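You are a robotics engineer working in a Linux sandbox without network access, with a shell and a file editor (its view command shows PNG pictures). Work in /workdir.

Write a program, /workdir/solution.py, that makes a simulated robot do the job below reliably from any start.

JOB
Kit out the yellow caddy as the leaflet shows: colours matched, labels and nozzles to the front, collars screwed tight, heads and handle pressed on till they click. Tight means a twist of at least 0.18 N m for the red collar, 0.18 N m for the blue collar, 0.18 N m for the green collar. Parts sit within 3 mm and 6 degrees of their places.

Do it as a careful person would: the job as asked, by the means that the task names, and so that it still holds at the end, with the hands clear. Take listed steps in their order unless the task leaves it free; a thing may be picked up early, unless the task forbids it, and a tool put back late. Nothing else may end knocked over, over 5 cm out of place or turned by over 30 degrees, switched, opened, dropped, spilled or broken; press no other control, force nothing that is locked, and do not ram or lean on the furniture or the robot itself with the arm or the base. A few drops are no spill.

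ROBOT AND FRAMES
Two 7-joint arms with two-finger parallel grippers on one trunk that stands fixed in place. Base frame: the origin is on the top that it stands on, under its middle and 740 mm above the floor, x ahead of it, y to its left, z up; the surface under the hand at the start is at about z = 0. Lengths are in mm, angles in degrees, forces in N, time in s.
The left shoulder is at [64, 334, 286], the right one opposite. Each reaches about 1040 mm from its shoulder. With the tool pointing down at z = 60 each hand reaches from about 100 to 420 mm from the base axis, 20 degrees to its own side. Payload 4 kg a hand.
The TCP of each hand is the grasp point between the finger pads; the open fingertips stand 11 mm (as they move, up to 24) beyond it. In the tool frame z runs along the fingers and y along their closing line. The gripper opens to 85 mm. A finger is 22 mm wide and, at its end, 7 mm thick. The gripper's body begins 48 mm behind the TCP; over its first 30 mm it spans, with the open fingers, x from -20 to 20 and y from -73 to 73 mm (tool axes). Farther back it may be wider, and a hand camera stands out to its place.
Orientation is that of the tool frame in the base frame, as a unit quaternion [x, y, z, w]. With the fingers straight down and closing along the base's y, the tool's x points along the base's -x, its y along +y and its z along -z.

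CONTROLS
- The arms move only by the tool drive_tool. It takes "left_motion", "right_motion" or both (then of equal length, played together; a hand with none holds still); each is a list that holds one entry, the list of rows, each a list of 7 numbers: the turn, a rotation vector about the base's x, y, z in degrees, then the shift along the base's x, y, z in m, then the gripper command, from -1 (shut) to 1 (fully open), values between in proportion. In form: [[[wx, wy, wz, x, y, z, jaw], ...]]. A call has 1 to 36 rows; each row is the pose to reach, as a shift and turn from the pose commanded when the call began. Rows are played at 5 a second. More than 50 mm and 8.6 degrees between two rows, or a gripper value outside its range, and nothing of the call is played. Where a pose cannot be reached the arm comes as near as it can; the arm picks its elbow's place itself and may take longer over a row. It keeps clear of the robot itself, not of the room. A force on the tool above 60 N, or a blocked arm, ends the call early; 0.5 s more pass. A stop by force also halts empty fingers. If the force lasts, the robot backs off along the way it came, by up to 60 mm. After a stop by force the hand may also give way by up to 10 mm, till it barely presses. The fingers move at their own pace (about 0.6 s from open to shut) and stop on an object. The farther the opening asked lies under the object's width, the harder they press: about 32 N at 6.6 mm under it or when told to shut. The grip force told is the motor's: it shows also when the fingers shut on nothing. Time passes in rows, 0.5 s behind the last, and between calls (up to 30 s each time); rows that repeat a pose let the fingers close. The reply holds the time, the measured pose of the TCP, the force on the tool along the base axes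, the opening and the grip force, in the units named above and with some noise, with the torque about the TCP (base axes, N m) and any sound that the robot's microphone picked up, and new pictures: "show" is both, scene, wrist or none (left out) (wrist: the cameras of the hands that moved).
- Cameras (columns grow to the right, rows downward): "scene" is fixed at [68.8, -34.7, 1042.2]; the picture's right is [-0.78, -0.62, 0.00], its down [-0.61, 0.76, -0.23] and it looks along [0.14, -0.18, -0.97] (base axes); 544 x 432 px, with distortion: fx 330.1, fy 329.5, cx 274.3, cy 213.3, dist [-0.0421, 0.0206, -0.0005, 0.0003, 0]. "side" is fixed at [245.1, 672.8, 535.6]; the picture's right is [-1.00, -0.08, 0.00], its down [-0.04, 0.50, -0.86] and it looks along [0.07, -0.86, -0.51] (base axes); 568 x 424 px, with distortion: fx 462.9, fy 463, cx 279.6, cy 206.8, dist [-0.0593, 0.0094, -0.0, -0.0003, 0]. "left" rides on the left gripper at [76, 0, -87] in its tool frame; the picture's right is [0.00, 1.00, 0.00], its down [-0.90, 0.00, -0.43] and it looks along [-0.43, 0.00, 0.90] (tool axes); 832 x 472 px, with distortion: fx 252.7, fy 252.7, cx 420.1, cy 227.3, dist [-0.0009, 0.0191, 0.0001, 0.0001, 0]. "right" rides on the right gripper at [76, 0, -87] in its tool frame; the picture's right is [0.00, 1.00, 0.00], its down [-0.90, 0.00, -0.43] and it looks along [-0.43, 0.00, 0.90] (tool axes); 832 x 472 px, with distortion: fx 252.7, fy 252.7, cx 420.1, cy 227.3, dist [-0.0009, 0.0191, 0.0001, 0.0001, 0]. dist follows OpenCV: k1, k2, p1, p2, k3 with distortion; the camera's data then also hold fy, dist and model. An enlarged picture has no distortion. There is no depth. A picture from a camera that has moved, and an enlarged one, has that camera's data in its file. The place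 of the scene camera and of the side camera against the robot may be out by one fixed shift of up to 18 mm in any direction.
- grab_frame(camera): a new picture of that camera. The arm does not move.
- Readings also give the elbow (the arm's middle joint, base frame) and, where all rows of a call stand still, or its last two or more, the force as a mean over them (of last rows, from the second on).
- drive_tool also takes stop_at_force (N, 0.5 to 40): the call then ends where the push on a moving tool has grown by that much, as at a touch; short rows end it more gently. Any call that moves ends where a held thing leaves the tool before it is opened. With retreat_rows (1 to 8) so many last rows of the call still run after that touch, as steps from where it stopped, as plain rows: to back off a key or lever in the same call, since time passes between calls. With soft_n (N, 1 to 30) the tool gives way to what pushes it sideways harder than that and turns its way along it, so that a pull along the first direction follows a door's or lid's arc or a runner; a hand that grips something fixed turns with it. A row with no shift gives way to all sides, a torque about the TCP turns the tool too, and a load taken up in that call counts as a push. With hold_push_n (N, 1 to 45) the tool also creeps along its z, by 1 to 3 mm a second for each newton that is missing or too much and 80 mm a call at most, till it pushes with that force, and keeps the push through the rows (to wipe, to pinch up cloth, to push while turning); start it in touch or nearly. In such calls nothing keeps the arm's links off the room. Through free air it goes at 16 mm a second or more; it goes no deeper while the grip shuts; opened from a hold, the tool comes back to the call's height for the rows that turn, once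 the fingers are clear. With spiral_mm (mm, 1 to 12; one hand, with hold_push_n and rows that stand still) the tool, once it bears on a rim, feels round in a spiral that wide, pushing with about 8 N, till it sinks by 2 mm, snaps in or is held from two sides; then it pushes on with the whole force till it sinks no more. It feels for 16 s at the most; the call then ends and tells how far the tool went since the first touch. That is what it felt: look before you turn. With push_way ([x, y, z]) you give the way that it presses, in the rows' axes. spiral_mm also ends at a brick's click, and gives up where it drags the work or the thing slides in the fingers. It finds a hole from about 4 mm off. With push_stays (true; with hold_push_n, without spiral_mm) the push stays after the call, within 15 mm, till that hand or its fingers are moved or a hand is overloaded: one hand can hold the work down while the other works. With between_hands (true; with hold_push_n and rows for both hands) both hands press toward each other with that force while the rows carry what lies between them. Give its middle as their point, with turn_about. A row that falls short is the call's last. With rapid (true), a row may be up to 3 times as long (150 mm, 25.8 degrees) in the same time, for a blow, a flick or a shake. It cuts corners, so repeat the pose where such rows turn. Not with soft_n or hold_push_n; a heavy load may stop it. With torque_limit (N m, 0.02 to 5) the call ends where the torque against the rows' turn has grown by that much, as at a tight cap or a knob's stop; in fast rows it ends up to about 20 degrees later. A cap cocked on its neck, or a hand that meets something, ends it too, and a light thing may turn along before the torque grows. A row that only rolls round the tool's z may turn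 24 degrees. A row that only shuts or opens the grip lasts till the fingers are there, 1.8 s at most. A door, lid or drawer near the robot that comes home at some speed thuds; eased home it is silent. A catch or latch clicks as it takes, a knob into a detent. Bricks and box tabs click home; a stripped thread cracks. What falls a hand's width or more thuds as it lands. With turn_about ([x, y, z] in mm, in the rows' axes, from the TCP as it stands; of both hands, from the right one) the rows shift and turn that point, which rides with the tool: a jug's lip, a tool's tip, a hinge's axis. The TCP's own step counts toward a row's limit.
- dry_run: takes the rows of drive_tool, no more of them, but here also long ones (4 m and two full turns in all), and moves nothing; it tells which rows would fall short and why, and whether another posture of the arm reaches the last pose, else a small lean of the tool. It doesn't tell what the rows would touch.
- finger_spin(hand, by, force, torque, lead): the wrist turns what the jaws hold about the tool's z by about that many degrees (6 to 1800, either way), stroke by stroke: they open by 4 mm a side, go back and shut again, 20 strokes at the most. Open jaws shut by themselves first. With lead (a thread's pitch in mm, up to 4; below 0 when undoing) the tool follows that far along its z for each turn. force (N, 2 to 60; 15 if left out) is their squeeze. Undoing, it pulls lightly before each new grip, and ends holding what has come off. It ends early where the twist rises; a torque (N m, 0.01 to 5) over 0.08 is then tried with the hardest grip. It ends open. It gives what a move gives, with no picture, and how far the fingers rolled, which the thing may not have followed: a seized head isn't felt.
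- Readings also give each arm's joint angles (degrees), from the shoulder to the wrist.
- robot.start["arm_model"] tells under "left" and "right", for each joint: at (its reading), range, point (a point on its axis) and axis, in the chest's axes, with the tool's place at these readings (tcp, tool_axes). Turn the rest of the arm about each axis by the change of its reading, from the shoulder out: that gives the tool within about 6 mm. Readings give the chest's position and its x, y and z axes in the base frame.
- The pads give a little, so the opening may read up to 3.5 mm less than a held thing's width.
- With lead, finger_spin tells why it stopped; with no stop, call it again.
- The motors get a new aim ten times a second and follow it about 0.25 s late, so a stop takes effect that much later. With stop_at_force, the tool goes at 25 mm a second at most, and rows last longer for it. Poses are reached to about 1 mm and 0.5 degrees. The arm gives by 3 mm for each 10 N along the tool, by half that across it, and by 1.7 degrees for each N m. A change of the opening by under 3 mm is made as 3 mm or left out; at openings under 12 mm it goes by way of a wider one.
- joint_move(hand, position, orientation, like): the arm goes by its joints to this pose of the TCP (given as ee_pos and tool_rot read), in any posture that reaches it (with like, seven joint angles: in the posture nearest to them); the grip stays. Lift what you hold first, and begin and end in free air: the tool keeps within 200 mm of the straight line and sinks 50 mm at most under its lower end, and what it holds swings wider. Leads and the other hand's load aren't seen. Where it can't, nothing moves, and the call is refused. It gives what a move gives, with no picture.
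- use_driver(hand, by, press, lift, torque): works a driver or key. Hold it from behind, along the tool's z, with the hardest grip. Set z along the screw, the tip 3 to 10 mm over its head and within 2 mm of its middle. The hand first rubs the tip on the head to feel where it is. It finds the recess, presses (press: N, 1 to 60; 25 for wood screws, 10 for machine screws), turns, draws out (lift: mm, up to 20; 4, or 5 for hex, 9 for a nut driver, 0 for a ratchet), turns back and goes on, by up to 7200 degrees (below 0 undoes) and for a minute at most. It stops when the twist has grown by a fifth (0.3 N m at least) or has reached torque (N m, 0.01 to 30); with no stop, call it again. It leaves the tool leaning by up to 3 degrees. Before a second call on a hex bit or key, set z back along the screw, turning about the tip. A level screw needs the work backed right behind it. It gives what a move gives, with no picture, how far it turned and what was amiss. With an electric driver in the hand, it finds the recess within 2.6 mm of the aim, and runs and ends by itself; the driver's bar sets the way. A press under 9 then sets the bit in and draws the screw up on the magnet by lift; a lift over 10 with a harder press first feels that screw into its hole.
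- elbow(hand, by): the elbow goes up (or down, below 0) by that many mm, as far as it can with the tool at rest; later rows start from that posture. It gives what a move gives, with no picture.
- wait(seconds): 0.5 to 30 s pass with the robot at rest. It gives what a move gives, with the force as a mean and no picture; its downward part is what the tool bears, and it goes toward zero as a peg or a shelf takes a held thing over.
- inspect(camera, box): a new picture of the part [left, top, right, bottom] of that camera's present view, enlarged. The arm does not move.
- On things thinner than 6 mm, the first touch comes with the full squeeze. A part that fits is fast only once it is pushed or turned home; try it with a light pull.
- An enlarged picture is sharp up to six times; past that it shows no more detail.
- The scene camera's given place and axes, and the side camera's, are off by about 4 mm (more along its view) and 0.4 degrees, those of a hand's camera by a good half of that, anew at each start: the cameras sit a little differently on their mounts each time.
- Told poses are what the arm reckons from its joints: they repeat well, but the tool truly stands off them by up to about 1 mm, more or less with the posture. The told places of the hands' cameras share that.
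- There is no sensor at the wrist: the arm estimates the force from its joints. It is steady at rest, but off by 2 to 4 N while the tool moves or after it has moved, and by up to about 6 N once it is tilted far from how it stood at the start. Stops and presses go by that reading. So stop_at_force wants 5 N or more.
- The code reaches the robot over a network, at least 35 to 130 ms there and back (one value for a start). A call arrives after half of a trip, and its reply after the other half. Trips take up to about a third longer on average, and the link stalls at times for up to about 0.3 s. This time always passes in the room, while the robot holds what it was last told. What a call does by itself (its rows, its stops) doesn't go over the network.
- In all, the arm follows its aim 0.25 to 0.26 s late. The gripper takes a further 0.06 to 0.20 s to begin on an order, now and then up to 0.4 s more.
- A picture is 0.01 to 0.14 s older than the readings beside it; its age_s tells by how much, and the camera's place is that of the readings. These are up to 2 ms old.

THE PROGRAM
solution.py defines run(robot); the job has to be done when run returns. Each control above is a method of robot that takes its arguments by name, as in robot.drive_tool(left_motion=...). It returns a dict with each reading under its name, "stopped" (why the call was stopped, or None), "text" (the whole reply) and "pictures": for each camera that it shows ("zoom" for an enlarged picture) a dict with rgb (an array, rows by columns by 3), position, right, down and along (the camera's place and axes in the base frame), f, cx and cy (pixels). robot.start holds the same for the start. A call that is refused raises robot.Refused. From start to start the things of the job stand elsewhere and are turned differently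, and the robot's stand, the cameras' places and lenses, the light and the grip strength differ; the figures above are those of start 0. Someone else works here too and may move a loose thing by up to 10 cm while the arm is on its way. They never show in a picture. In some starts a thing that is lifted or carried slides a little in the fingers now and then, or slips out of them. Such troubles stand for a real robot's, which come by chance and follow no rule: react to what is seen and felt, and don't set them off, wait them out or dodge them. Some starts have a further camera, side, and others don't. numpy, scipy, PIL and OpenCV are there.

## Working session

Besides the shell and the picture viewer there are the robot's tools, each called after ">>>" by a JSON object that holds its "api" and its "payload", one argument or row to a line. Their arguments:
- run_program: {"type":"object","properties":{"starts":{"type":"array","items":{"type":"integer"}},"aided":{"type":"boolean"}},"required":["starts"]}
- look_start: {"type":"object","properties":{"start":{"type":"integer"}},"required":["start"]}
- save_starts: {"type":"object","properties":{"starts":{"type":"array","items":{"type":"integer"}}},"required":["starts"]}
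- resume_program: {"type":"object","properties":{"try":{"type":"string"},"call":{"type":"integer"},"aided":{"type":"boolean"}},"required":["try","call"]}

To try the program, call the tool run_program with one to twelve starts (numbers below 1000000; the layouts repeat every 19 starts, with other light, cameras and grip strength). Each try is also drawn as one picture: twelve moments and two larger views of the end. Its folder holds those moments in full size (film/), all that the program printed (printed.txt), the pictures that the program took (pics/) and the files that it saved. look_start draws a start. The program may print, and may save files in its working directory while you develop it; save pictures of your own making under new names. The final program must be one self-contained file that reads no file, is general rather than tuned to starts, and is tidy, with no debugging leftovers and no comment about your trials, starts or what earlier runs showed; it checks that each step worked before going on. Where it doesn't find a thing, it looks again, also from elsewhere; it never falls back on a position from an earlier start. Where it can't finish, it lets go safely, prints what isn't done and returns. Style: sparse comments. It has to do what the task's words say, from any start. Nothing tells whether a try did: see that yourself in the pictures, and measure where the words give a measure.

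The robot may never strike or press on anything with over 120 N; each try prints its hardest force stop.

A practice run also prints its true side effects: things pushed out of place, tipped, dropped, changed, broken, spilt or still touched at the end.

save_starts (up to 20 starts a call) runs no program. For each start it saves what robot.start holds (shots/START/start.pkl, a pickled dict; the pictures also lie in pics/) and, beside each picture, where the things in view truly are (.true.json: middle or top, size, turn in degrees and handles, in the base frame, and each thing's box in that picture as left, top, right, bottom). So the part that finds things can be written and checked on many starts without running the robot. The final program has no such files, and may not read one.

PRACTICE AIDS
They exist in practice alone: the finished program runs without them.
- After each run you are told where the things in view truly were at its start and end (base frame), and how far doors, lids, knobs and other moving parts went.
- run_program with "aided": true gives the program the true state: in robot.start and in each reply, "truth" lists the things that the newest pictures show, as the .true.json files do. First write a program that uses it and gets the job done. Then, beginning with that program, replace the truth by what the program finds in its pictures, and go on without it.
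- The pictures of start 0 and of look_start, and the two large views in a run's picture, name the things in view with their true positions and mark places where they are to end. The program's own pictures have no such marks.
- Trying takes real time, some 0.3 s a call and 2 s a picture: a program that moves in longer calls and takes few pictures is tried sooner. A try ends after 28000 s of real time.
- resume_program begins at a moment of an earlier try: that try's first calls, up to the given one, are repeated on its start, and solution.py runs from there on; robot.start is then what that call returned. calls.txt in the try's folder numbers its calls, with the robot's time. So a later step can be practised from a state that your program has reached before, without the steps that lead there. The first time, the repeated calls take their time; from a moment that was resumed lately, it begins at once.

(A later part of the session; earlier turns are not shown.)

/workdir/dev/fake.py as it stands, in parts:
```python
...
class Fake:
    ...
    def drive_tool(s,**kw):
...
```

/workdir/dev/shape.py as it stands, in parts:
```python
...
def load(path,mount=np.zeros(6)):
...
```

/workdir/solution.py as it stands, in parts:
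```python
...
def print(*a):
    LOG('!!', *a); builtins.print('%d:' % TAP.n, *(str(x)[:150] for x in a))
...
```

```bash
cd /workdir; grep -v "route\|glance\|elbow\|swing" runs/035_start111/log.txt | cut -c1-220
```

```text
   2     0    transfer red head right (233 -461 31|166 7) w 71.5/85.0 c 43 stop (235 215 12|-30 90) cpu 16
  16  1253    confirm red head True at [ 245.  -464.1   21. ] yaw -160 lean 87.2 sup 0.80
  16  1253    confirm red head True at [ 245.1 -464.1   21. ] yaw -160 lean 87.2 sup 0.85
  18  1258    . drive_tool {'stop_at_force': 12} right [233.5, -461.2, 32.3] F [2.0, -0.1, -0.2] w 85.1 []
  19  1260   take red head w 74.1 q [ -18.8   31.2   16.1  140.3  -10.    19.  -151.3] cpu 17
  32  1278   check_hold red head at [239.3 200.4  40.4] yaw -151 lean 91.0 sup 0.85 [ 0.1  0.3  0.4 -1.4 -0.6 -0.5]
  35  1282   . drive_tool {'stop_at_force': 7} right [250.8, 194.4, 24.9] F [0.4, -0.7, 0.8] w 74.1 ['stopped in row 6 (right hand): FORCE']
  37  1285  install ======== red head done=False cpu 17
  37  1285  !! Setback: the green head popped loose
  37  1285    transfer green head left (231 -148 194|5 0) w 24.0/40.0 c 0
  60  1317    inspect green head True at [ 222.6 -149.1  167.3] yaw -85 lean 0.1 sup 0.80
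  63  1323    . drive_tool {'stop_at_force': 12} left [231.9, -148.9, 192.4] F [4.2, -1.4, 1.8] w 39.6 []
  64  1324   take green head w 23.9 q [ 63.4  33.3 -10.7  83.1   6.2  64.3 -80. ]
  66  1328   . drive_tool {'hold_push_n': 25} left [231.8, -148.9, 192.2] F [0.1, 5.2, 24.5] w 23.9 []
  67  1330   . drive_tool {'hold_push_n': 35} left [231.9, -148.8, 192.0] F [-1.3, 7.7, 34.2] w 23.9 []
  68  1333   . drive_tool {'hold_push_n': 45} left [232.1, -149.3, 191.8] F [-2.1, 10.4, 43.8] w 23.9 ['heard: snap']
  69  1335   . drive_tool {'hold_push_n': 4} left [232.3, -148.8, 192.0] F [1.7, 0.9, 3.7] w 23.9 []
  74  1340   confirm caddy True at [264.6 -53.5  27.6] yaw -86 lean 0.0 sup 0.78
  74  1340   inspect green head True at [ 222.9 -149.   167.7] yaw -86 lean 0.3 sup 0.83
  74  1340  install ======== green head done=True
  74  1340    transfer red head right (260 189 18|150 52) w 71.5/85.0 c 43
  98  1374    confirm red head True at [238.8 201.4  11.1] yaw 6 lean 89.1 sup 0.71
  98  1374    confirm red head True at [239.  201.6  11.1] yaw 6 lean 89.1 sup 0.80
 100  1379    . drive_tool {'stop_at_force': 12} right [258.4, 190.2, 17.7] F [2.4, -2.1, -0.7] w 85.1 []
 101  1381   take red head w 74.1 q [ 37.   66.  -13.   78.8 -44.3  60.8 136.7]
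 108  1390   check_hold red head at [209.4  34.9 223.4] yaw -84 lean 1.5 sup 0.77 [ 0.1 -0.3 -0.2  0.2 -0.4 -1.8]
 109  1390   confirm caddy True at [264.6 -55.7  27.6] yaw -86 lean 0.0 sup 0.75
 109  1390   confirm red collar True at [220.2  34.2 145.8] yaw -86 lean 0.3 sup 0.86
 112  1396   . drive_tool {'stop_at_force': 7} right [210.0, 40.7, 201.3] F [2.8, -2.9, 0.5] w 74.1 []
 114  1399  install ======== red head done=False
 114  1399    transfer red head right (219 34 211|4 0) w 24.0/40.0 c 0
 118  1405    inspect red head True at [208.9  33.3 167.6] yaw -88 lean 0.4 sup 0.81
 118  1405    transfer red head right (218 34 193|2 0) w 24.0/40.0 c 0
 120  1407    inspect red head True at [208.8  33.4 167.6] yaw -88 lean 0.4 sup 0.80
 122  1412    . drive_tool {'stop_at_force': 12} right [217.7, 33.7, 192.7] F [1.1, -1.8, -0.2] w 40.0 []
 123  1413   take red head w 23.9 q [ 91.6  20.8  33.1 106.8 -13.   56.  -50.7]
 124  1414   . drive_tool {} right [218.6, 33.6, 211.1] F [1.6, -1.2, -0.5] w 23.9 ['heard: snap']
 125  1416   . drive_tool {'hold_push_n': 25} right [218.8, 34.8, 192.5] F [-2.8, -1.4, 24.5] w 23.9 []
 126  1419   . drive_tool {'hold_push_n': 35} right [219.0, 35.7, 192.6] F [-4.5, -4.1, 35.4] w 23.9 ['heard: pop']
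 127  1421   . drive_tool {'hold_push_n': 45} right [219.1, 36.4, 192.2] F [-5.8, -5.8, 43.9] w 23.9 []
 128  1424   . drive_tool {'hold_push_n': 45} right [219.1, 36.1, 189.5] F [-5.4, -3.2, 40.6] w 23.9 []
 129  1426   . drive_tool {'hold_push_n': 4} right [218.8, 34.0, 189.8] F [0.8, 2.4, 2.0] w 23.9 []
 134  1434   . drive_tool {'stop_at_force': 7} right [220.1, 33.7, 223.6] F [1.4, -1.5, 0.9] w 0.0 ['stopped in row 8 (right hand): FORCE']
 135  1436   . drive_tool {'hold_push_n': 25} right [220.7, 34.7, 223.4] F [-1.3, -5.0, 24.9] w 0.0 ['heard: snap']
 136  1438   . drive_tool {'hold_push_n': 4} right [219.9, 34.0, 223.3] F [1.9, -1.4, 4.3] w 0.0 ['heard: pop']
 140  1442   confirm caddy True at [263.7 -54.1  27.6] yaw -86 lean 0.0 sup 0.71
 140  1442   inspect red head True at [209.3  34.4 167.7] yaw -86 lean 0.0 sup 0.84
 140  1442  install ======== red head done=True
 140  1442  !! Setback: the red head popped loose
 140  1442  !! Setback: the blue head popped loose
 140  1442    transfer blue head left (225 -57 194|4 0) w 24.0/40.0 c 0
 162  1472    inspect blue head True at [216.4 -57.2 167.5] yaw -86 lean 0.1 sup 0.85
 164  1478    . drive_tool {'stop_at_force': 12} left [225.1, -56.6, 192.8] F [1.6, 0.0, 0.9] w 40.5 []
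 165  1479   take blue head w 23.9 q [ 54.8  23.1 -16.1 101.    7.2  56.8 -77.7]
 167  1482   . drive_tool {'hold_push_n': 25} left [224.8, -57.2, 192.2] F [2.2, 5.3, 23.2] w 23.9 []
 168  1485   . drive_tool {'hold_push_n': 35} left [225.1, -57.5, 192.1] F [0.9, 8.2, 35.2] w 23.9 []
 169  1487   . drive_tool {'hold_push_n': 45} left [225.4, -58.2, 191.5] F [-0.4, 9.9, 42.5] w 23.9 []
 170  1490   . drive_tool {'hold_push_n': 45} left [225.3, -58.2, 190.3] F [0.8, 10.9, 45.1] w 23.9 []
 171  1492   . drive_tool {'hold_push_n': 4} left [224.4, -57.2, 190.4] F [3.5, 1.7, 3.7] w 23.9 []
 176  1500   . drive_tool {'stop_at_force': 7} left [225.1, -56.6, 223.8] F [3.2, 0.3, 0.8] w 0.0 ['stopped in row 8 (left hand): FORCE']
 177  1502   . drive_tool {'hold_push_n': 25} left [225.4, -59.1, 224.0] F [1.0, 3.2, 25.2] w 0.0 []
 178  1504   . drive_tool {'hold_push_n': 35} left [225.6, -59.6, 223.7] F [-0.2, 4.4, 34.9] w 0.0 []
 179  1507   . drive_tool {'hold_push_n': 45} left [226.0, -60.8, 223.9] F [-1.8, 5.8, 44.9] w 0.0 []
 180  1509   . drive_tool {'hold_push_n': 45} left [226.0, -60.6, 223.8] F [-1.0, 4.6, 44.9] w 0.0 []
 181  1512   . drive_tool {'hold_push_n': 4} left [225.5, -57.4, 223.6] F [2.0, -1.8, 4.1] w 0.0 []
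 185  1515   confirm caddy True at [264.8 -53.5  27.6] yaw -86 lean 0.0 sup 0.72
 185  1515   inspect blue head True at [216.7 -57.5 168.1] yaw -86 lean 0.3 sup 0.84
 185  1515  install ======== blue head done=True
 185  1515    transfer red head left (219 36 193|4 0) w 24.0/40.0 c 0
 190  1520    inspect red head True at [210.   34.6 167.3] yaw -86 lean 0.1 sup 0.86
 192  1526    . drive_tool {'stop_at_force': 12} left [218.9, 35.2, 192.2] F [1.1, 0.0, 2.3] w 40.0 []
 193  1527   take red head w 23.9 q [ 48.9  13.1 -15.4 115.8   4.8  51.9 -70.4]
 195  1530   . drive_tool {'hold_push_n': 25} left [219.0, 34.5, 192.2] F [-1.8, 4.5, 25.8] w 23.9 []
 196  1533   . drive_tool {'hold_push_n': 35} left [219.3, 34.2, 192.1] F [-2.4, 6.4, 32.8] w 23.9 []
 197  1535   . drive_tool {'hold_push_n': 45} left [219.3, 33.6, 190.6] F [-2.2, 8.0, 43.2] w 23.9 []
 198  1538   . drive_tool {'hold_push_n': 45} left [219.5, 33.9, 189.2] F [-1.2, 8.0, 44.2] w 23.9 []
 199  1540   . drive_tool {'hold_push_n': 4} left [219.6, 34.9, 189.1] F [2.6, -0.5, 2.7] w 23.9 []
 204  1547   . drive_tool {'stop_at_force': 7} left [220.4, 34.7, 223.5] F [2.2, -0.4, 3.3] w 0.0 ['stopped in row 8 (left hand): FORCE']
 205  1550   . drive_tool {'hold_push_n': 25} left [221.4, 33.6, 223.6] F [-0.5, 2.8, 24.4] w 0.0 []
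 206  1552   . drive_tool {'hold_push_n': 35} left [221.3, 33.4, 223.5] F [-0.9, 3.5, 34.8] w 0.0 []
 207  1554   . drive_tool {'hold_push_n': 45} left [221.2, 32.4, 223.5] F [-1.6, 5.1, 45.5] w 0.0 []
 208  1557   . drive_tool {'hold_push_n': 45} left [221.2, 32.1, 223.5] F [-3.0, 6.1, 46.2] w 0.0 []
 209  1559   . drive_tool {'hold_push_n': 4} left [220.8, 34.6, 223.5] F [2.1, -1.4, 4.8] w 0.0 []
 214  1563   confirm caddy True at [264.6 -53.9  27.6] yaw -86 lean 0.0 sup 0.70
 214  1563   inspect red head True at [210.   33.7 167. ] yaw -87 lean 0.2 sup 0.84
 214  1563  install ======== red head done=True
 226  1579  !! Not done: brush, pumice block, handle
 226  1579  end cpu 26.158747765
```

```bash
cd /workdir; cat /tmp/lib.py; ls runs | tail -8; for r in 032_start111 033_start111; do echo == $r; cat runs/$r/printed.txt | cut -c1-200; done; head -3 runs/035_start111/calls.txt; tail -15 runs/035_start111/calls.txt; ls runs/033_start111
```

```text
class X:
    def __init__(s, robot, side): s.r, s.side = robot, side
    def say(s, tag, r):
        k = s.side + '_'
        print(tag, r[k + 'ee_pos'], r[k + 'force'], r[k + 'torque'], r[k + 'width'], [l for l in r['text'].split('\n') if 'heard' in l])
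    def go(s, z, jaw, n=5, **k):
        s.say(f'z{z} j{jaw} {k.get("hold_push_n", "")}', s.r.drive_tool(**{s.side + '_motion': [[[0, 0, 0, 0, 0, z * (i + 1) / 1000 / n, jaw] for i in range(n)]]}, **k))
    def push(s, f): s.go(0, -1, 9, hold_push_n=f, push_way=[0, 0, -1])
    def truth(s, word):
        r = s.r.grab_frame(camera='scene')
        print('   ', [(t['name'][:14], t['centre']) for t in r['truth'] if word in t['name']])
031_start108
031_start109
031_start110
031_start111
032_start111
033_start111
034_start70
035_start111
== 032_start111
[233.3, -147.0, 194.8] ['heard: pop']
[233.3, -146.9, 194.8] [2.5, -0.9, -0.9] 36.3 []
[233.3, -147.0, 194.8] [2.4, -1.0, -0.9] 23.9 []
[233.3, -146.9, 196.7] [2.4, -0.7, -1.9] 23.9 []
[233.4, -147.2, 213.7] [2.8, -0.6, 0.0] 23.9 []
== 033_start111
z0 j-1  [233.3, -147.0, 194.8] [2.6, -1.1, -0.9] [0.02, 0.43, -0.03] 23.9 []
z0 j-1 25 [234.1, -146.9, 194.7] [-1.4, -5.1, 23.9] [-0.05, 0.57, 0.12] 23.9 []
z0 j-1 35 [234.2, -147.0, 194.6] [-3.0, -6.5, 34.6] [-0.16, 0.6, 0.14] 23.9 []
z0 j-1 4 [233.8, -147.0, 194.7] [1.4, -2.0, 5.0] [-0.01, 0.38, 0.0] 23.9 []
z0 j-0.15  [233.7, -147.0, 194.7] [2.6, -0.9, -0.9] [0.0, 0.37, -0.07] 36.3 []
z0 j-1  [233.7, -147.1, 194.7] [2.6, -1.0, -1.1] [-0.01, 0.36, -0.05] 23.9 []
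z3 j-1  [233.6, -146.8, 195.3] [2.5, -0.8, -2.0] [-0.05, 0.41, -0.07] 23.9 []
z3 j-1  [233.5, -147.1, 198.8] [2.3, -0.8, -1.9] [-0.01, 0.29, -0.1] 23.9 []
z6 j-1  [234.0, -146.7, 204.7] [2.5, -0.3, -1.8] [-0.12, 0.34, -0.09] 23.9 []
    [('green-banded s', [234.0, -147.0, 84.0]), ('green collar', [235.0, -147.0, 149.0]), ('green trigger ', [225.0, -148.0, 179.0])]
z-12 j-1  [234.0, -146.7, 197.1] [1.7, -2.2, 9.7] [-0.01, 0.62, -0.08] 23.9 []
z0 j-1 25 [234.6, -146.3, 194.7] [-0.7, -3.5, 26.1] [-0.13, 0.51, -0.05] 23.9 ['heard: snap']
z0 j-1 4 [234.2, -146.6, 194.8] [2.2, -0.8, 4.9] [0.09, 0.3, -0.06] 23.9 []
z0 j-0.15  [233.7, -146.8, 194.9] [1.9, -0.4, -0.8] [0.12, 0.25, -0.08] 36.3 []
z0 j-1  [233.7, -146.8, 195.0] [1.9, -0.3, -0.5] [0.1, 0.22, -0.07] 23.9 []
z3 j-1  [233.8, -146.6, 195.6] [2.1, -0.4, -1.7] [0.07, 0.21, -0.08] 23.9 []
z3 j-1  [234.1, -146.8, 198.4] [2.2, -0.8, -1.6] [0.12, 0.23, -0.17] 23.9 []
z6 j-1  [234.2, -146.8, 204.4] [1.8, -0.4, -1.8] [0.07, 0.26, -0.2] 23.9 []
    [('green-banded s', [234.0, -148.0, 92.0]), ('green collar', [234.0, -148.0, 156.0]), ('green trigger ', [225.0, -148.0, 179.0])]
1 0.2 s inspect
2 0.3 s inspect
3 0.5 s inspect
898 1563.1 s drive_tool
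899 1563.2 s inspect
900 1563.4 s inspect
901 1565.0 s drive_tool
902 1567.0 s drive_tool
903 1568.2 s drive_tool
904 1569.8 s drive_tool
905 1571.4 s drive_tool
906 1572.6 s drive_tool
907 1573.8 s drive_tool
908 1575.0 s drive_tool
909 1576.4 s drive_tool
910 1577.4 s elbow
911 1578.3 s drive_tool
912 1579.3 s elbow
calls.txt
film
film.png
pics
printed.txt
solution.py
```

```bash
cd /workdir; grep "hold_push\|heard\|====.*\(head\|handle\|collar\)\|finger_spin\|inspect.*\(collar\|tube\)" runs/031_start111/log.txt | cut -c1-230
```

```text
 209   318   inspect red dip tube True at [218.5  34.4 103.5] yaw -26 lean 0.1 sup 0.60
 245   369   inspect blue dip tube True at [225.7 -56.5 103.3] yaw 4 lean 0.1 sup 0.56
 284   423   inspect green dip tube True at [ 232.5 -149.3  103.6] yaw -55 lean 0.1 sup 0.61
 323   507   . finger_spin {'by': 300} left [235.9, -146.5, 167.2] F [0.3, 0.7, 0.1] w 53.6 ['fingers rolled: 300.0', 'strokes: 3']
 327   534   . finger_spin {'by': 300} left [237.8, -144.6, 165.3] F [2.5, -2.0, 0.7] w 52.0 ['fingers rolled: 300.0', 'strokes: 3']
 331   556   . finger_spin {'by': 300} left [237.4, -144.3, 164.4] F [1.5, 0.9, 0.6] w 52.4 ['fingers rolled: 119.0', 'strokes: 3', 'stopped: the twist at the wrist rose to the torque asked for']
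 335   559   inspect green collar True at [ 233.9 -147.2  146. ] yaw -86 lean 0.2 sup 0.86
 335   559  install ======== green collar done=True cpu 5
 380   624  install ======== blue collar done=False
 419   686  install ======== red collar done=False cpu 4
 424   693    inspect blue collar True at [226.5 -57.6 153.9] yaw -26 lean 0.4 sup 0.90
 431   725   . finger_spin {'by': 300} left [227.1, -56.1, 165.8] F [1.2, 1.3, 1.8] w 52.4 ['fingers rolled: 300.0', 'strokes: 3']
 434   751   . finger_spin {'by': 300} left [228.1, -56.7, 163.8] F [2.0, -0.4, -0.2] w 53.6 ['fingers rolled: 300.0', 'strokes: 3']
 438   773   . finger_spin {'by': 300} left [227.8, -56.4, 162.6] F [3.2, -1.1, 0.4] w 53.1 ['fingers rolled: 122.0', 'strokes: 3', 'stopped: the twist at the wrist rose to the torque asked for']
 443   777   inspect blue collar True at [226.8 -56.  146.5] yaw -86 lean 0.2 sup 0.89
 443   777  install ======== blue collar done=True
 465   809    inspect red collar True at [218.9  34.2 154.8] yaw -26 lean 0.4 sup 0.89
 475   846   . finger_spin {'by': 300} right [219.2, 35.2, 166.9] F [1.6, -1.4, 0.9] w 53.6 ['fingers rolled: 300.0', 'strokes: 3']
 478   872   . finger_spin {'by': 300} right [219.7, 35.1, 163.8] F [1.7, -0.1, -0.5] w 52.4 ['fingers rolled: 300.0', 'strokes: 3']
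 482   894   . finger_spin {'by': 300} right [218.5, 34.4, 162.7] F [0.9, 0.1, 0.2] w 52.9 ['fingers rolled: 123.0', 'strokes: 3', 'stopped: the twist at the wrist rose to the torque asked for']
 486   897   inspect red collar True at [219.4  34.3 145.7] yaw -86 lean 0.3 sup 0.91
 486   897  install ======== red collar done=True
 643  1167   . drive_tool {'hold_push_n': 25} right [227.5, -55.5, 198.7] F [-0.4, -3.1, 23.4] w 23.9 []
 644  1169   . drive_tool {'hold_push_n': 35} right [227.2, -55.2, 194.5] F [-1.1, -4.9, 36.1] w 23.9 ['heard: snap']
 645  1172   . drive_tool {'hold_push_n': 4} right [226.8, -55.7, 194.5] F [1.4, -1.4, 4.2] w 23.9 []
 650  1176  install ======== blue head done=True
 679  1213   . drive_tool {'hold_push_n': 25} right [234.5, -146.3, 194.7] F [0.2, -4.3, 26.2] w 23.9 ['heard: snap']
 680  1216   . drive_tool {'hold_push_n': 4} right [233.7, -146.9, 194.7] F [3.2, -1.1, 4.4] w 23.9 []
 681  1217   . drive_tool {} right [233.5, -147.0, 194.8] F [2.6, -0.9, -0.9] w 36.3 ['heard: pop']
 686  1221  install ======== green head done=True
 722  1285  install ======== red head done=False cpu 18
 774  1384  install ======== red head done=False cpu 31
 796  1418  install ======== red head done=False
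 806  1435   . drive_tool {'hold_push_n': 25} right [219.2, 35.9, 194.6] F [-0.8, -3.9, 21.6] w 23.9 ['heard: snap']
 807  1437   . drive_tool {'hold_push_n': 4} right [218.9, 35.3, 194.8] F [1.2, -0.7, 4.9] w 23.9 []
 812  1442  install ======== red head done=True
 933  1619   . drive_tool {'hold_push_n': 25} right [306.3, -48.2, 243.4] F [-0.7, -3.7, 24.7] w 20.0 ['heard: snap']
 934  1621   . drive_tool {'hold_push_n': 4} right [306.2, -48.4, 243.4] F [1.7, 0.1, 3.4] w 20.0 []
 939  1626  install ======== handle done=True
```

```bash
cd /workdir; cat > /tmp/lib.py <<'E'
import numpy as np
class X:
    def __init__(s, robot, side):
        s.r, s.side = robot, side; s.p = np.array(robot.start[side + '_ee_pos']); s.jaw = -1 if robot.start[side + '_gripper_force'] > 5 else robot.start[side + '_width'] / 42.5 - 1; s.jaw = min(s.jaw, 1)
    def say(s, tag, r):
        k = s.side + '_'; s.p = np.array(r[k + 'ee_pos']); s.heard = r.get('heard', '')
        print(tag, r[k + 'ee_pos'], r[k + 'force'], r[k + 'torque'], r[k + 'width'], s.heard.upper())
        return s.heard
    def go(s, z=0, x=0, y=0, w=None, n=5, rot=(0, 0, 0), **k):
        if w is not None: s.jaw = w / 42.5 - 1
        rows = [[*(np.array([*rot, x / 1000, y / 1000, z / 1000]) * (i + 1) / n).tolist(), s.jaw] for i in range(n)]
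        return s.say(f'{x:.0f},{y:.0f},{z:.0f} {rot if any(rot) else ""} w{w} {k.get("hold_push_n", "")}', s.r.drive_tool(**{s.side + '_motion': [rows]}, **k))
    def to(s, x, y, z, **k): d = np.array([x, y, z]) - s.p; return s.go(d[2], d[0], d[1], **k)
    def grip(s, w): return s.go(w=w, n=1)
    def push(s, f, n=9, **k): return s.go(n=n, hold_push_n=f, push_way=[0, 0, -1], **k)
    def truth(s, word):
        r = s.r.grab_frame(camera='scene')
        print('   ', [(t['name'][:12], t['centre'], t['tilt']) for t in r['truth'] if word in t['name']])
E
cat /tmp/lib.py > solution.py; cat >> solution.py <<'E'
def run(robot):
    h = X(robot, 'left')
    h.truth('red'); h.grip(40); h.to(219, 35, 192.5, n=10); h.grip(0); h.go(12); h.truth('red'); h.go(-12); h.push(25); h.push(4); h.truth('red')
E
```

```text
(no output)
```

>>> {"api": "resume_program", "payload": {
  "try": "035_start111",
  "call": 900,
  "aided": true
}}

```text
start 111: the program ran to its end; ended at 1577 s after 10 calls; force stops 0; side effects: cd head red is still touched; picture: runs/036_start111/film.png
truly, at the start (base frame, mm): cleaning caddy middle [265.0, -53.0, 29.0], turned -86.0 degrees; red-banded sprayer bottle middle [108.0, 149.0, 70.0], turned 169.0 degrees; dip tube middle [360.0, -348.0, 88.0], turned -101.0 degrees; blue-banded sprayer bottle middle [331.0, 186.0, 70.0], turned 117.0 degrees; dip tube middle [348.0, -410.0, 88.0], turned -101.0 degrees; green-banded sprayer bottle middle [458.0, -182.0, 70.0], turned -61.0 degrees; dip tube middle [335.0, -473.0, 88.0], turned -101.0 degrees; scrubbing brush middle [167.0, 281.0, 59.0], turned 105.0 degrees; pumice block middle [428.0, -9.0, 38.0], turned -97.0 degrees; red collar middle [203.0, -381.0,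 19.0], turned -101.0 degrees; red trigger head middle [246.0, -465.0, 20.0], turned -149.0 degrees; blue collar middle [190.0, -444.0, 19.0], turned -101.0 degrees; blue trigger head middle [286.0, -333.0, 46.0], turned -101.0 degrees; green collar middle [215.0, -318.0, 19.0], turned -101.0 degrees; green trigger head middle [274.0, -395.0, 46.0], turned -101.0 degrees; caddy handle middle [403.0, -452.0, 125.0], turned -101.0 degrees
truly, at the end (base frame, mm): cleaning caddy middle [265.0, -53.0, 29.0], turned -86.0 degrees; red-banded sprayer bottle middle [222.0, 35.0, 82.0], turned -85.0 degrees; dip tube middle [222.0, 34.0, 103.0], turned -21.0 degrees; blue-banded sprayer bottle middle [227.0, -57.0, 82.0], turned -86.0 degrees; green-banded sprayer bottle middle [234.0, -148.0, 82.0], turned -88.0 degrees; scrubbing brush middle [167.0, 281.0, 59.0], turned 105.0 degrees; pumice block middle [428.0, -9.0, 38.0], turned -97.0 degrees; red collar middle [222.0, 35.0, 146.0], turned 15.0 degrees; red trigger head middle [212.0, 34.0, 169.0], turned -86.0 degrees; blue collar middle [227.0, -57.0, 146.0], turned -2.0 degrees; blue trigger head middle [218.0, -57.0, 169.0], turned -86.0 degrees; green collar middle [234.0, -148.0, 146.0], turned -55.0 degrees; green trigger head middle [224.0, -149.0, 169.0], turned -86.0 degrees; caddy handle middle [403.0, -452.0, 125.0], turned -101.0 degrees; caddy leaflet middle [618.0, 24.0, 133.0], turned -91.0 degrees
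    [('red-banded s', [222.0, 35.0, 82.0], 0), ('red collar', [222.0, 35.0, 146.0], 0), ('red trigger ', [212.0, 34.0, 169.0], 0)]
0,0,0  w40  [219.9, 35.6, 291.6] [2.9, -0.3, 0.3] [0.11, 0.45, -0.02] 39.6 
-1,-1,-99  wNone  [218.8, 34.3, 192.9] [-0.3, -0.6, 2.1] [0.15, -0.02, 0.0] 39.6 
0,0,0  w0  [218.9, 34.2, 192.7] [-0.4, -0.6, 2.1] [0.13, -0.06, 0.0] 23.9 
0,0,12  wNone  [219.1, 34.1, 204.6] [0.7, -0.8, -1.6] [0.13, 0.13, 0.06] 23.9 
    [('red-banded s', [222.0, 35.0, 94.0], 0), ('red collar', [222.0, 35.0, 159.0], 0), ('red trigger ', [212.0, 34.0, 181.0], 0)]
0,0,-12  wNone  [219.4, 34.4, 192.7] [1.1, -0.3, 0.9] [0.12, 0.24, 0.1] 23.9 
0,0,0  wNone 25 [219.5, 34.0, 192.6] [-1.9, 2.8, 22.0] [0.3, 0.37, 0.12] 23.9 
0,0,0  wNone 4 [219.4, 34.1, 192.7] [0.5, 0.0, 4.6] [0.13, 0.21, 0.1] 23.9 
    [('red-banded s', [222.0, 35.0, 82.0], 0), ('red collar', [222.0, 35.0, 146.0], 0), ('red trigger ', [212.0, 34.0, 169.0], 0)]
```

```bash
cd /workdir; cat >> /tmp/lib.py <<'E'
import pickle
def calls(run):
    f = open(f'/workdir/runs/{run}/replies.pkl', 'rb'); out = []
    while True:
        try: out.append(pickle.load(f)[:2])
        except EOFError: return out
def replay(h, C, a, b, word=None):
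    for n in range(a, b + 1):
        name, kw = C[n]; r = getattr(h.r, name)(**kw)
        if name == 'drive_tool':
            h.jaw = kw[h.side + '_motion'][0][-1][6]; h.p = np.array(r[h.side + '_ee_pos'])
        if r.get('heard') or 'hold_push_n' in kw: h.say(str(n), r)
        if word: print(n, end=''); h.truth(word)
E
cat /tmp/lib.py > solution.py; cat >> solution.py <<'E'
def run(robot):
    h = X(robot, 'right'); C = calls('035_start111')
    h.truth('red t'); replay(h, C, 113, 114, 'red t'); replay(h, C, 115, 121); replay(h, C, 122, 129, 'red'); replay(h, C, 130, 133); replay(h, C, 134, 137, 'red t')
E
```

```text
(no output)
```

>>> {"api": "resume_program", "payload": {
  "try": "035_start111",
  "call": 798,
  "aided": true
}}

```text
start 111: the program ran to its end; ended at 1441 s after 40 calls; force stops 0; side effects: none; picture: runs/037_start111/film.png
truly, at the start (base frame, mm): cleaning caddy middle [265.0, -53.0, 29.0], turned -86.0 degrees; red-banded sprayer bottle middle [108.0, 149.0, 70.0], turned 169.0 degrees; dip tube middle [360.0, -348.0, 88.0], turned -101.0 degrees; blue-banded sprayer bottle middle [331.0, 186.0, 70.0], turned 117.0 degrees; dip tube middle [348.0, -410.0, 88.0], turned -101.0 degrees; green-banded sprayer bottle middle [458.0, -182.0, 70.0], turned -61.0 degrees; dip tube middle [335.0, -473.0, 88.0], turned -101.0 degrees; scrubbing brush middle [167.0, 281.0, 59.0], turned 105.0 degrees; pumice block middle [428.0, -9.0, 38.0], turned -97.0 degrees; red collar middle [203.0, -381.0, 19.0], turned -101.0 degrees; red trigger head middle [246.0, -465.0, 20.0], turned -149.0 degrees; blue collar middle [190.0, -444.0, 19.0], turned -101.0 degrees; blue trigger head middle [286.0, -333.0, 46.0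], turned -101.0 degrees; green collar middle [215.0, -318.0, 19.0], turned -101.0 degrees; green trigger head middle [274.0, -395.0, 46.0], turned -101.0 degrees; caddy handle middle [403.0, -452.0, 125.0], turned -101.0 degrees
truly, at the end (base frame, mm): cleaning caddy middle [265.0, -53.0, 29.0], turned -86.0 degrees; red-banded sprayer bottle middle [222.0, 35.0, 82.0], turned -86.0 degrees; dip tube middle [222.0, 35.0, 103.0], turned -22.0 degrees; blue-banded sprayer bottle middle [228.0, -56.0, 82.0], turned -86.0 degrees; green-banded sprayer bottle middle [234.0, -148.0, 82.0], turned -88.0 degrees; scrubbing brush middle [167.0, 281.0, 59.0], turned 105.0 degrees; pumice block middle [428.0, -9.0, 38.0], turned -97.0 degrees; red collar middle [222.0, 35.0, 146.0], turned 15.0 degrees; red trigger head middle [212.0, 34.0, 169.0], turned -86.0 degrees; blue collar middle [228.0, -56.0, 146.0], turned -2.0 degrees; blue trigger head middle [218.0, -57.0, 170.0], turned -86.0 degrees; green collar middle [234.0, -148.0, 146.0], turned -55.0 degrees; green trigger head middle [224.0, -148.0, 169.0], turned -86.0 degrees; caddy handle middle [403.0, -452.0, 125.0], turned -101.0 degrees; caddy leaflet middle [618.0, 24.0, 133.0], turned -91.0 degrees
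    [('red trigger ', [211.0, 35.0, 179.0], 2)]
113    [('red trigger ', [212.0, 34.0, 169.0], 3)]
114    [('red trigger ', [212.0, 34.0, 169.0], 3)]
122    [('red-banded s', [221.0, 35.0, 82.0], 0), ('red collar', [221.0, 35.0, 146.0], 0), ('red trigger ', [212.0, 34.0, 169.0], 3)]
123    [('red-banded s', [221.0, 35.0, 82.0], 0), ('red collar', [221.0, 35.0, 146.0], 0), ('red trigger ', [212.0, 34.0, 169.0], 3)]
124    [('red-banded s', [222.0, 35.0, 82.0], 0), ('red collar', [222.0, 34.0, 147.0], 0), ('red trigger ', [213.0, 33.0, 188.0], 3)]
125 [218.9, 34.6, 192.3] [-1.0, -3.2, 26.0] [-0.25, 0.45, 0.01] 23.9 POP
125    [('red-banded s', [222.0, 35.0, 82.0], 0), ('red collar', [222.0, 36.0, 146.0], 0), ('red trigger ', [213.0, 34.0, 169.0], 2)]
126 [218.6, 35.6, 191.9] [-3.3, -4.0, 36.6] [-0.43, 0.38, -0.03] 23.9 POP, SNAP
126    [('red-banded s', [222.0, 36.0, 82.0], 0), ('red collar', [222.0, 36.0, 146.0], 0), ('red trigger ', [212.0, 35.0, 169.0], 0)]
127 [219.2, 35.9, 187.8] [-2.7, -5.2, 41.9] [-0.3, 0.32, 0.02] 23.9 
127    [('red-banded s', [222.0, 36.0, 82.0], 0), ('red collar', [222.0, 36.0, 146.0], 0), ('red trigger ', [212.0, 35.0, 169.0], 0)]
128 [219.6, 36.4, 185.2] [-2.9, -4.4, 43.7] [-0.48, 0.14, 0.0] 23.7 
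128    [('red-banded s', [222.0, 37.0, 82.0], 0), ('red collar', [222.0, 37.0, 146.0], 0), ('red trigger ', [212.0, 36.0, 169.0], 0)]
129 [219.4, 33.8, 185.4] [2.1, 2.0, 3.1] [0.09, 0.17, -0.12] 23.7 
129    [('red-banded s', [222.0, 35.0, 82.0], 0), ('red collar', [222.0, 35.0, 147.0], 0), ('red trigger ', [212.0, 33.0, 169.0], 0)]
134    [('red trigger ', [212.0, 34.0, 169.0], 0)]
135 [220.7, 35.2, 223.3] [-1.3, -4.8, 24.0] [-0.01, 0.13, -0.21] 0.0 
135    [('red trigger ', [212.0, 36.0, 169.0], 1)]
136 [220.5, 33.8, 223.6] [1.0, -0.2, 3.1] [0.06, 0.14, -0.22] 0.0 
136    [('red trigger ', [212.0, 34.0, 169.0], 0)]
137    [('red trigger ', [212.0, 34.0, 169.0], 0)]
```

```bash
cd /workdir; sed -n 1,110p src/35_find.py; python3 tools/snaps.py runs/02[4-9]_* runs/03[01]_*
```

```text
# ---------------------------------------------------------------- finding things

SLIDING = np.array([8, 8, 0.01, 0.01, 0.01, 12])
FREE = np.array([8, 8, 5, 12, 12, 12])
FAINT, SURE, CLEAR = 0.35, 0.42, 0.62


def probe(thing, view, screens, reach):
    mesh = thing.kind.mesh
    if not view.framed(thing.hull).any():
        return None
    points, ways = mesh.edges(apply(inverse(thing.pose), view.eye), np.sqrt(mesh.radius) / 3.5)
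    points = apply(thing.pose, points)
    seen = view.shows(points, screens)
    return Probes(view, points[seen], ways[seen] @ thing.pose[:3, :3].T, reach) if seen.sum() > 12 else None


def probe_pads(view, reach):
    points, ways = Mesh(*finger_pads(view.width)).edges(apply(inverse(view.tool), view.eye), 1.0)
    points = apply(view.tool, points)
    return Probes(view, points, ways @ view.tool[:3, :3].T, reach) if view.framed(points).all() else None


def solve(rows, sofar, width):
    """The step, in standard deviations, that lays the probed edges on the pictures' edges."""
    step = np.zeros(len(sofar))
    for _ in range(6):
        matrix, pull = np.eye(len(step)), -(sofar + step)
        for probes, jacobian in rows:
            miss, weight = probes.pull(jacobian @ step, width)
            weight = weight / (4 * (0.25 + (0.3 * probes.scale) ** 2))
            matrix = matrix + jacobian.T @ (jacobian * weight[:, None])
            pull = pull + jacobian.T @ (weight * miss)
        step += np.linalg.solve(matrix, pull)
    return step


def fitted(thing, views, screens, play=SLIDING, frame=None, widths=(4, 2, 1, 0.6)):
    """The thing, moved by about play at most (along and round frame's axes) to match the pictures."""
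    frame = shift(*thing.middle) if frame is None else frame
    inside, sofar = inverse(frame) @ thing.pose, np.zeros(6)
    for width in widths:
        found = filter(None, (probe(thing, view, screens, 3 * width) for view in views))
        sofar += solve([(probes, probes.jacobian(frame) * play) for probes in found], sofar, width)
        thing = thing.moved(frame @ nudged(np.eye(4), sofar * play) @ inside)
    if thing.kind.round:
        thing.pose = thing.pose @ turn(EZ, -(sofar * play)[3:] @ inside[:3, 2])
    return thing


def edge_support(thing, views, screens, ways=np.eye(3)):
    """The share of the thing's edges that show. Each counts by how much it moves when the thing goes those ways."""
    shown, total = 0.0, 3.0 * len(ways)
    for probes in filter(None, (probe(thing, view, screens, 2) for view in views)):
        counts = np.linalg.norm(probes.slope @ ways.T, axis=1) / np.linalg.norm(probes.slope, axis=1)
        shown, total = shown + counts @ probes.pull(0 * counts, 0.85)[1], total + counts.sum()
    return shown / total


def foot_support(handle, view):
    """How well the lower edge of the handle's stem shows, from 0 to 1."""
    points = apply(handle.pose, [(x, y, 0) for x in (-10, 10) for y in range(-5, 6)])
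    weights = Probes(view, points, handle.pose[:3, 1], 2).pull(np.zeros(len(points)), 0.85)[1]
    return view.shows(points + 20 * handle.pose[:3, 2], [handle]) @ weights / 11


def tint(thing, views, screens, patch):
    """How much of a patch on a thing is seen in the thing's colour, and how much is seen at all."""
    spots, normals = apply(thing.pose, patch[:, :3]), patch[:, 3:] @ thing.pose[:3, :3].T
    coloured = seen = 0.0
    for view in views:
        facing = np.einsum("ij,ij->i", unit(view.eye - spots), normals) - 0.15
        keep = facing > 0
        keep[keep] = view.shows(spots[keep], [thing, *screens])
        if keep.any():
            coloured += facing[keep] @ view.at(view.mask(thing.colour), spots[keep]) / 255 / len(spots)
            seen += facing[keep].sum() / len(spots)
    return coloured, seen


def label_vote(pose, view, screens):
    """Above zero where a label's dark title shows on the -y side of a bottle, below zero where that side is blank."""
    title, paper = apply(pose, LABEL_TITLE), apply(pose, LABEL_TITLE - 15 * EZ)
    seen = view.shows(title, screens) & view.shows(paper, screens)
    weight = seen.mean() * ramp(unit(title[0] - view.eye) @ pose[:3, 1], 0.14, 0.3)
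    if weight < 0.1:
        return 0.0
    contrast = (view.at(view.tones, paper[seen]).mean(0) - view.at(view.tones, title[seen]).mean(0)).max() / 1000
    return weight * (2 * ramp(contrast, 0.03, 0.15) - 1)


def support(thing, views, screens, known=True, ways=np.eye(3)):
    """How well the pictures bear out that the thing is at its pose, from 0 to 1."""
    coloured, seen = tint(thing, views, screens, thing.kind.tinted)
    stained, bare = tint(thing, views, screens, thing.kind.plain)
    fit = (coloured + 0.003) / (seen + 0.004) - stained / (bare + 0.05)
    # Shade and reflections spoil the colours of these parts, so they count for little once the part is known.
    least = 0.9 if known and thing.kind in (CADDY, BOTTLE, TUBE, HANDLE) else 0
    colour = max(ramp(fit / thing.kind.purity, 0.15, 0.75), least)
    return colour * edge_support(thing, views, screens, ways) / thing.kind.contrast


class Votes:
    """Level slices over a part of the bench that tell how often each point is seen in a colour."""
    CELL = 4.0

    def __init__(self, views, colour, known, low, high):
        self.low, self.shape = low, tuple(((high - low) / self.CELL).astype(int))
runs/024_start57 694 green head [('647', False)] ['676L'] 10
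runs/026_start70 538 red head [] ['517L'] 10
runs/029_start93 1159 red head [] ['1139R'] 10
runs/029_start94 1125 blue head [('1097', False)] ['1107R'] 10
runs/031_start110 691 blue head [('661', False)] ['673L'] 10
runs/031_start111 681 pop']
166
```

```bash
cd /workdir; cat src/30_view.py | sed -n 1,150p; cat dev/sv.py | head -30
```

```text
# ---------------------------------------------------------------- pictures

HUES = {"red": (-25, -12, 11, 17), "orange": (12, 17, 29, 35), "yellow": (31, 37, 56, 68),
        "green": (75, 95, 160, 175), "blue": (192, 204, 234, 244)}


def ramp(value, zero, one):
    return np.clip((value - zero) / (one - zero), 0, 1)


def blur(image, sigma):
    return cv2.GaussianBlur(image, (0, 0), sigma)


def colour_cast(rgb):
    rgb = blur(rgb.astype(np.float32), 2)[::4, ::4].reshape(-1, 3) + 1
    lit = rgb[(rgb.mean(1) > np.median(rgb)) & (rgb.max(1) < 245)]
    return np.median(lit / lit.mean(1, keepdims=True), axis=0)


def camera_pose(picture):
    pose, axes = shift(*picture["position"]), [picture[axis] for axis in ("right", "down", "along")]
    pose[:3, :3] = Rotation.from_matrix(np.transpose(axes)).as_matrix()
    return pose


class View:
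    """An enlarged picture from a hand's camera, with that camera's pose."""

    def __init__(self, picture, tool, width, mount, cast):
        self.f, self.centre = picture["f"], np.array([picture["cx"], picture["cy"]])
        self.rgb = np.clip(picture["rgb"] / cast, 0, 255).astype(np.uint8)
        self.size = np.array(self.rgb.shape[1::-1])
        self.told, self.tool, self.width = camera_pose(picture), tool, width
        self.pose = self.told @ mount
        self.clear = np.ones(self.rgb.shape[:2], np.uint8)
        for piece in gripper_outline(width):
            corners = np.clip(self.project(apply(tool, piece)), -20000, 20000).astype(np.int32)
            cv2.fillConvexPoly(self.clear, cv2.convexHull(corners), 0)
        self.clear = cv2.erode(self.clear, None, iterations=int(2 + self.f / 130))
        self.masks = {}
        self.tones = np.uint16(1000 * np.log(blur(self.rgb.astype(np.float32), 0.8) + 20))
        # Like pictures taken with the hand elsewhere: only edges that show in all of them count.
        self.twins = []

    @property
    def eye(self):
        return self.pose[:3, 3]

    def project(self, points):
        local = (points - self.eye) @ self.pose[:3, :3]
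        return self.centre + self.f * local[..., :2] / np.maximum(local[..., 2:], 1e-3)

    def scale(self, points):
        """Pixels per mm at these points."""
        return self.f / np.maximum((points - self.eye) @ self.pose[:3, 2], 30)

    def framed(self, points):
        pixels = self.project(points)
        return ((pixels > 3) & (pixels < self.size - 4)).all(-1)

    def at(self, image, points):
        column, row = np.clip(np.round(self.project(points)), 0, self.size - 1).astype(int).T
        return image[row, column]

    def shows(self, points, screens=()):
        """Which points are in the picture and not behind the gripper or the given things."""
        seen = self.framed(points) & (self.at(self.clear, points) > 0)
        for thing in screens:
            seen[seen] = ~thing.hides(self.eye, points[seen])
        return seen

    def mask(self, colour):
        """How well each pixel fits a colour or a finish, from 0 to 255."""
        if colour not in self.masks:
            rgb = blur(self.rgb.astype(np.float32), 0.7)
            hue, saturation, value = cv2.split(cv2.cvtColor(rgb, cv2.COLOR_RGB2HSV))
            vivid = ramp(saturation * value / (value + 12), 0.14, 0.26)
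            light = value / np.percentile(value[::4, ::4][self.clear[::4, ::4] >= self.clear.max()] + 1, 75)
            if colour in HUES:
                a, b, c, d = HUES[colour]
                hue = (hue - a) % 360 + a
                fit = vivid * ramp(hue, a, b) * ramp(hue, d, c)
            elif colour == "speckled":
                size = min(1.0, 0.75 * self.eye[2] / self.f)
                small = cv2.resize(np.log1p(light), None, fx=size, fy=size, interpolation=cv2.INTER_AREA)
                rough = np.sqrt(np.abs(cv2.medianBlur(cv2.cornerMinEigenVal(small, 3), 5)))
                fit = (1 - vivid) * cv2.resize(ramp(rough, 0.011, 0.023), tuple(self.size))
            elif colour == "slender":
                disc = cv2.getStructuringElement(cv2.MORPH_ELLIPSE, [int(13 * self.f / self.eye[2]) | 1] * 2)
                ridge = cv2.morphologyEx(self.tones.min(2), cv2.MORPH_TOPHAT, disc) / 1000
                fit = self.mask("white") / 255 * ramp(ridge, 0.025, 0.08)
            else:
                fit = (1 - vivid) * ramp(light, *((0.7, 0.5) if colour == "dark" else (0.4, 0.6)))
            self.masks[colour] = (255 * fit * self.clear).astype(np.uint8)
        return self.masks[colour]


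def sample(image, pixels):
    return cv2.remap(image, np.float32(pixels), None, cv2.INTER_LINEAR, borderMode=cv2.BORDER_REPLICATE)


class Probes:
    """Short search lines across a model's edges in one picture."""

    def __init__(self, view, points, ways, reach):
        pixels = view.project(points)
        tangent = unit(view.project(points + 0.1 * ways) - pixels)
        across = tangent[:, ::-1] * [1, -1]
        self.points, self.scale = points, np.median(view.scale(points))
        self.slope = np.stack([np.einsum("ij,ij->i", view.project(points + 0.1 * e) - pixels, across) * 10
                               for e in np.eye(3)], 1)
        self.half = int(np.clip(reach * self.scale, 4, 70)) + 2
        lines = pixels[:, None] + np.arange(-self.half - 1, self.half + 2)[:, None] * across[:, None]
        lines, tangent = np.float32(lines), np.float32(tangent[:, None])
        tones = np.float32([sum(sample(each.tones, lines + k * tangent) for k in (-2.7, -0.9, 0.9, 2.7))
                            for each in (view, *view.twins)]) / 4000
        steep = np.sqrt(np.square(tones[:, :, 2:] - tones[:, :, :-2]) @ np.ones(3, np.float32)).min(0) / 2
        before, here, after = steep[:, :-2], steep[:, 1:-1], steep[:, 2:]
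        peak = (here > before) & (here >= after)
        fraction = peak * (after - before) / np.maximum(2 * (2 * here - before - after), 1e-9)
        self.offsets = np.arange(1 - self.half, self.half) + fraction
        steepest = steep.max(1, keepdims=True) + 1e-9
        self.strength = peak * here ** 2 / (here ** 2 + 0.03 ** 2) * np.sqrt(here / steepest)

    def pull(self, moved, width):
        """For probes whose edges have moved so many pixels: the way to the picture's edge, and its weight."""
        miss = self.offsets - moved[:, None]
        weight = self.strength * np.exp(-0.5 * (miss / max(width * self.scale, 0.8)) ** 2)
        best = np.arange(len(miss)), weight.argmax(1)
        return miss[best], weight[best]

    def jacobian(self, frame):
        """How the edges move in the picture for shifts along and turns round a frame's axes."""
        levers = np.radians(np.cross(self.points - frame[:3, 3], self.slope))
        return np.c_[self.slope @ frame[:3, :3], levers @ frame[:3, :3]]
exec(open('/workdir/dev/rv.py').read())
import sys,time
def surveyviews(s,run='012'):
    global mounts
    old=mounts; mounts=lambda r:{'left':np.eye(4),'right':np.eye(4)}
    V=list(iviews(f'{run}_start{s}',range(37))); T=truethings(s); mounts=old
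    calibrate([[v for v in V if v.hand==h] for h in('left','right')],[t for t in T if getattr(t,'tilt',0)==0])
    return V,T
def crop(v,c,r,items=(),size=330):
    p=v.project(c); k=size/2/(r*v.scale(c)); M=np.array([[k,0,size/2-k*p[0]],[0,k,size/2-k*p[1]]])
    im=cv2.warpAffine((255*(v.rgb[:,:,::-1]/255.)**.6).astype(np.uint8),M,(size,size),flags=cv2.INTER_CUBIC)
    for t in items:
        q,w=t.kind.mesh.edges(apply(inverse(t.pose),v.eye),r/40)
        for u in v.project(apply(t.pose,q)): cv2.circle(im,tuple(int(round(a*16)) for a in np.clip(M@[*u,1],-999,999)),10,(255,0,255),-1,cv2.LINE_AA,4)
    return im
```

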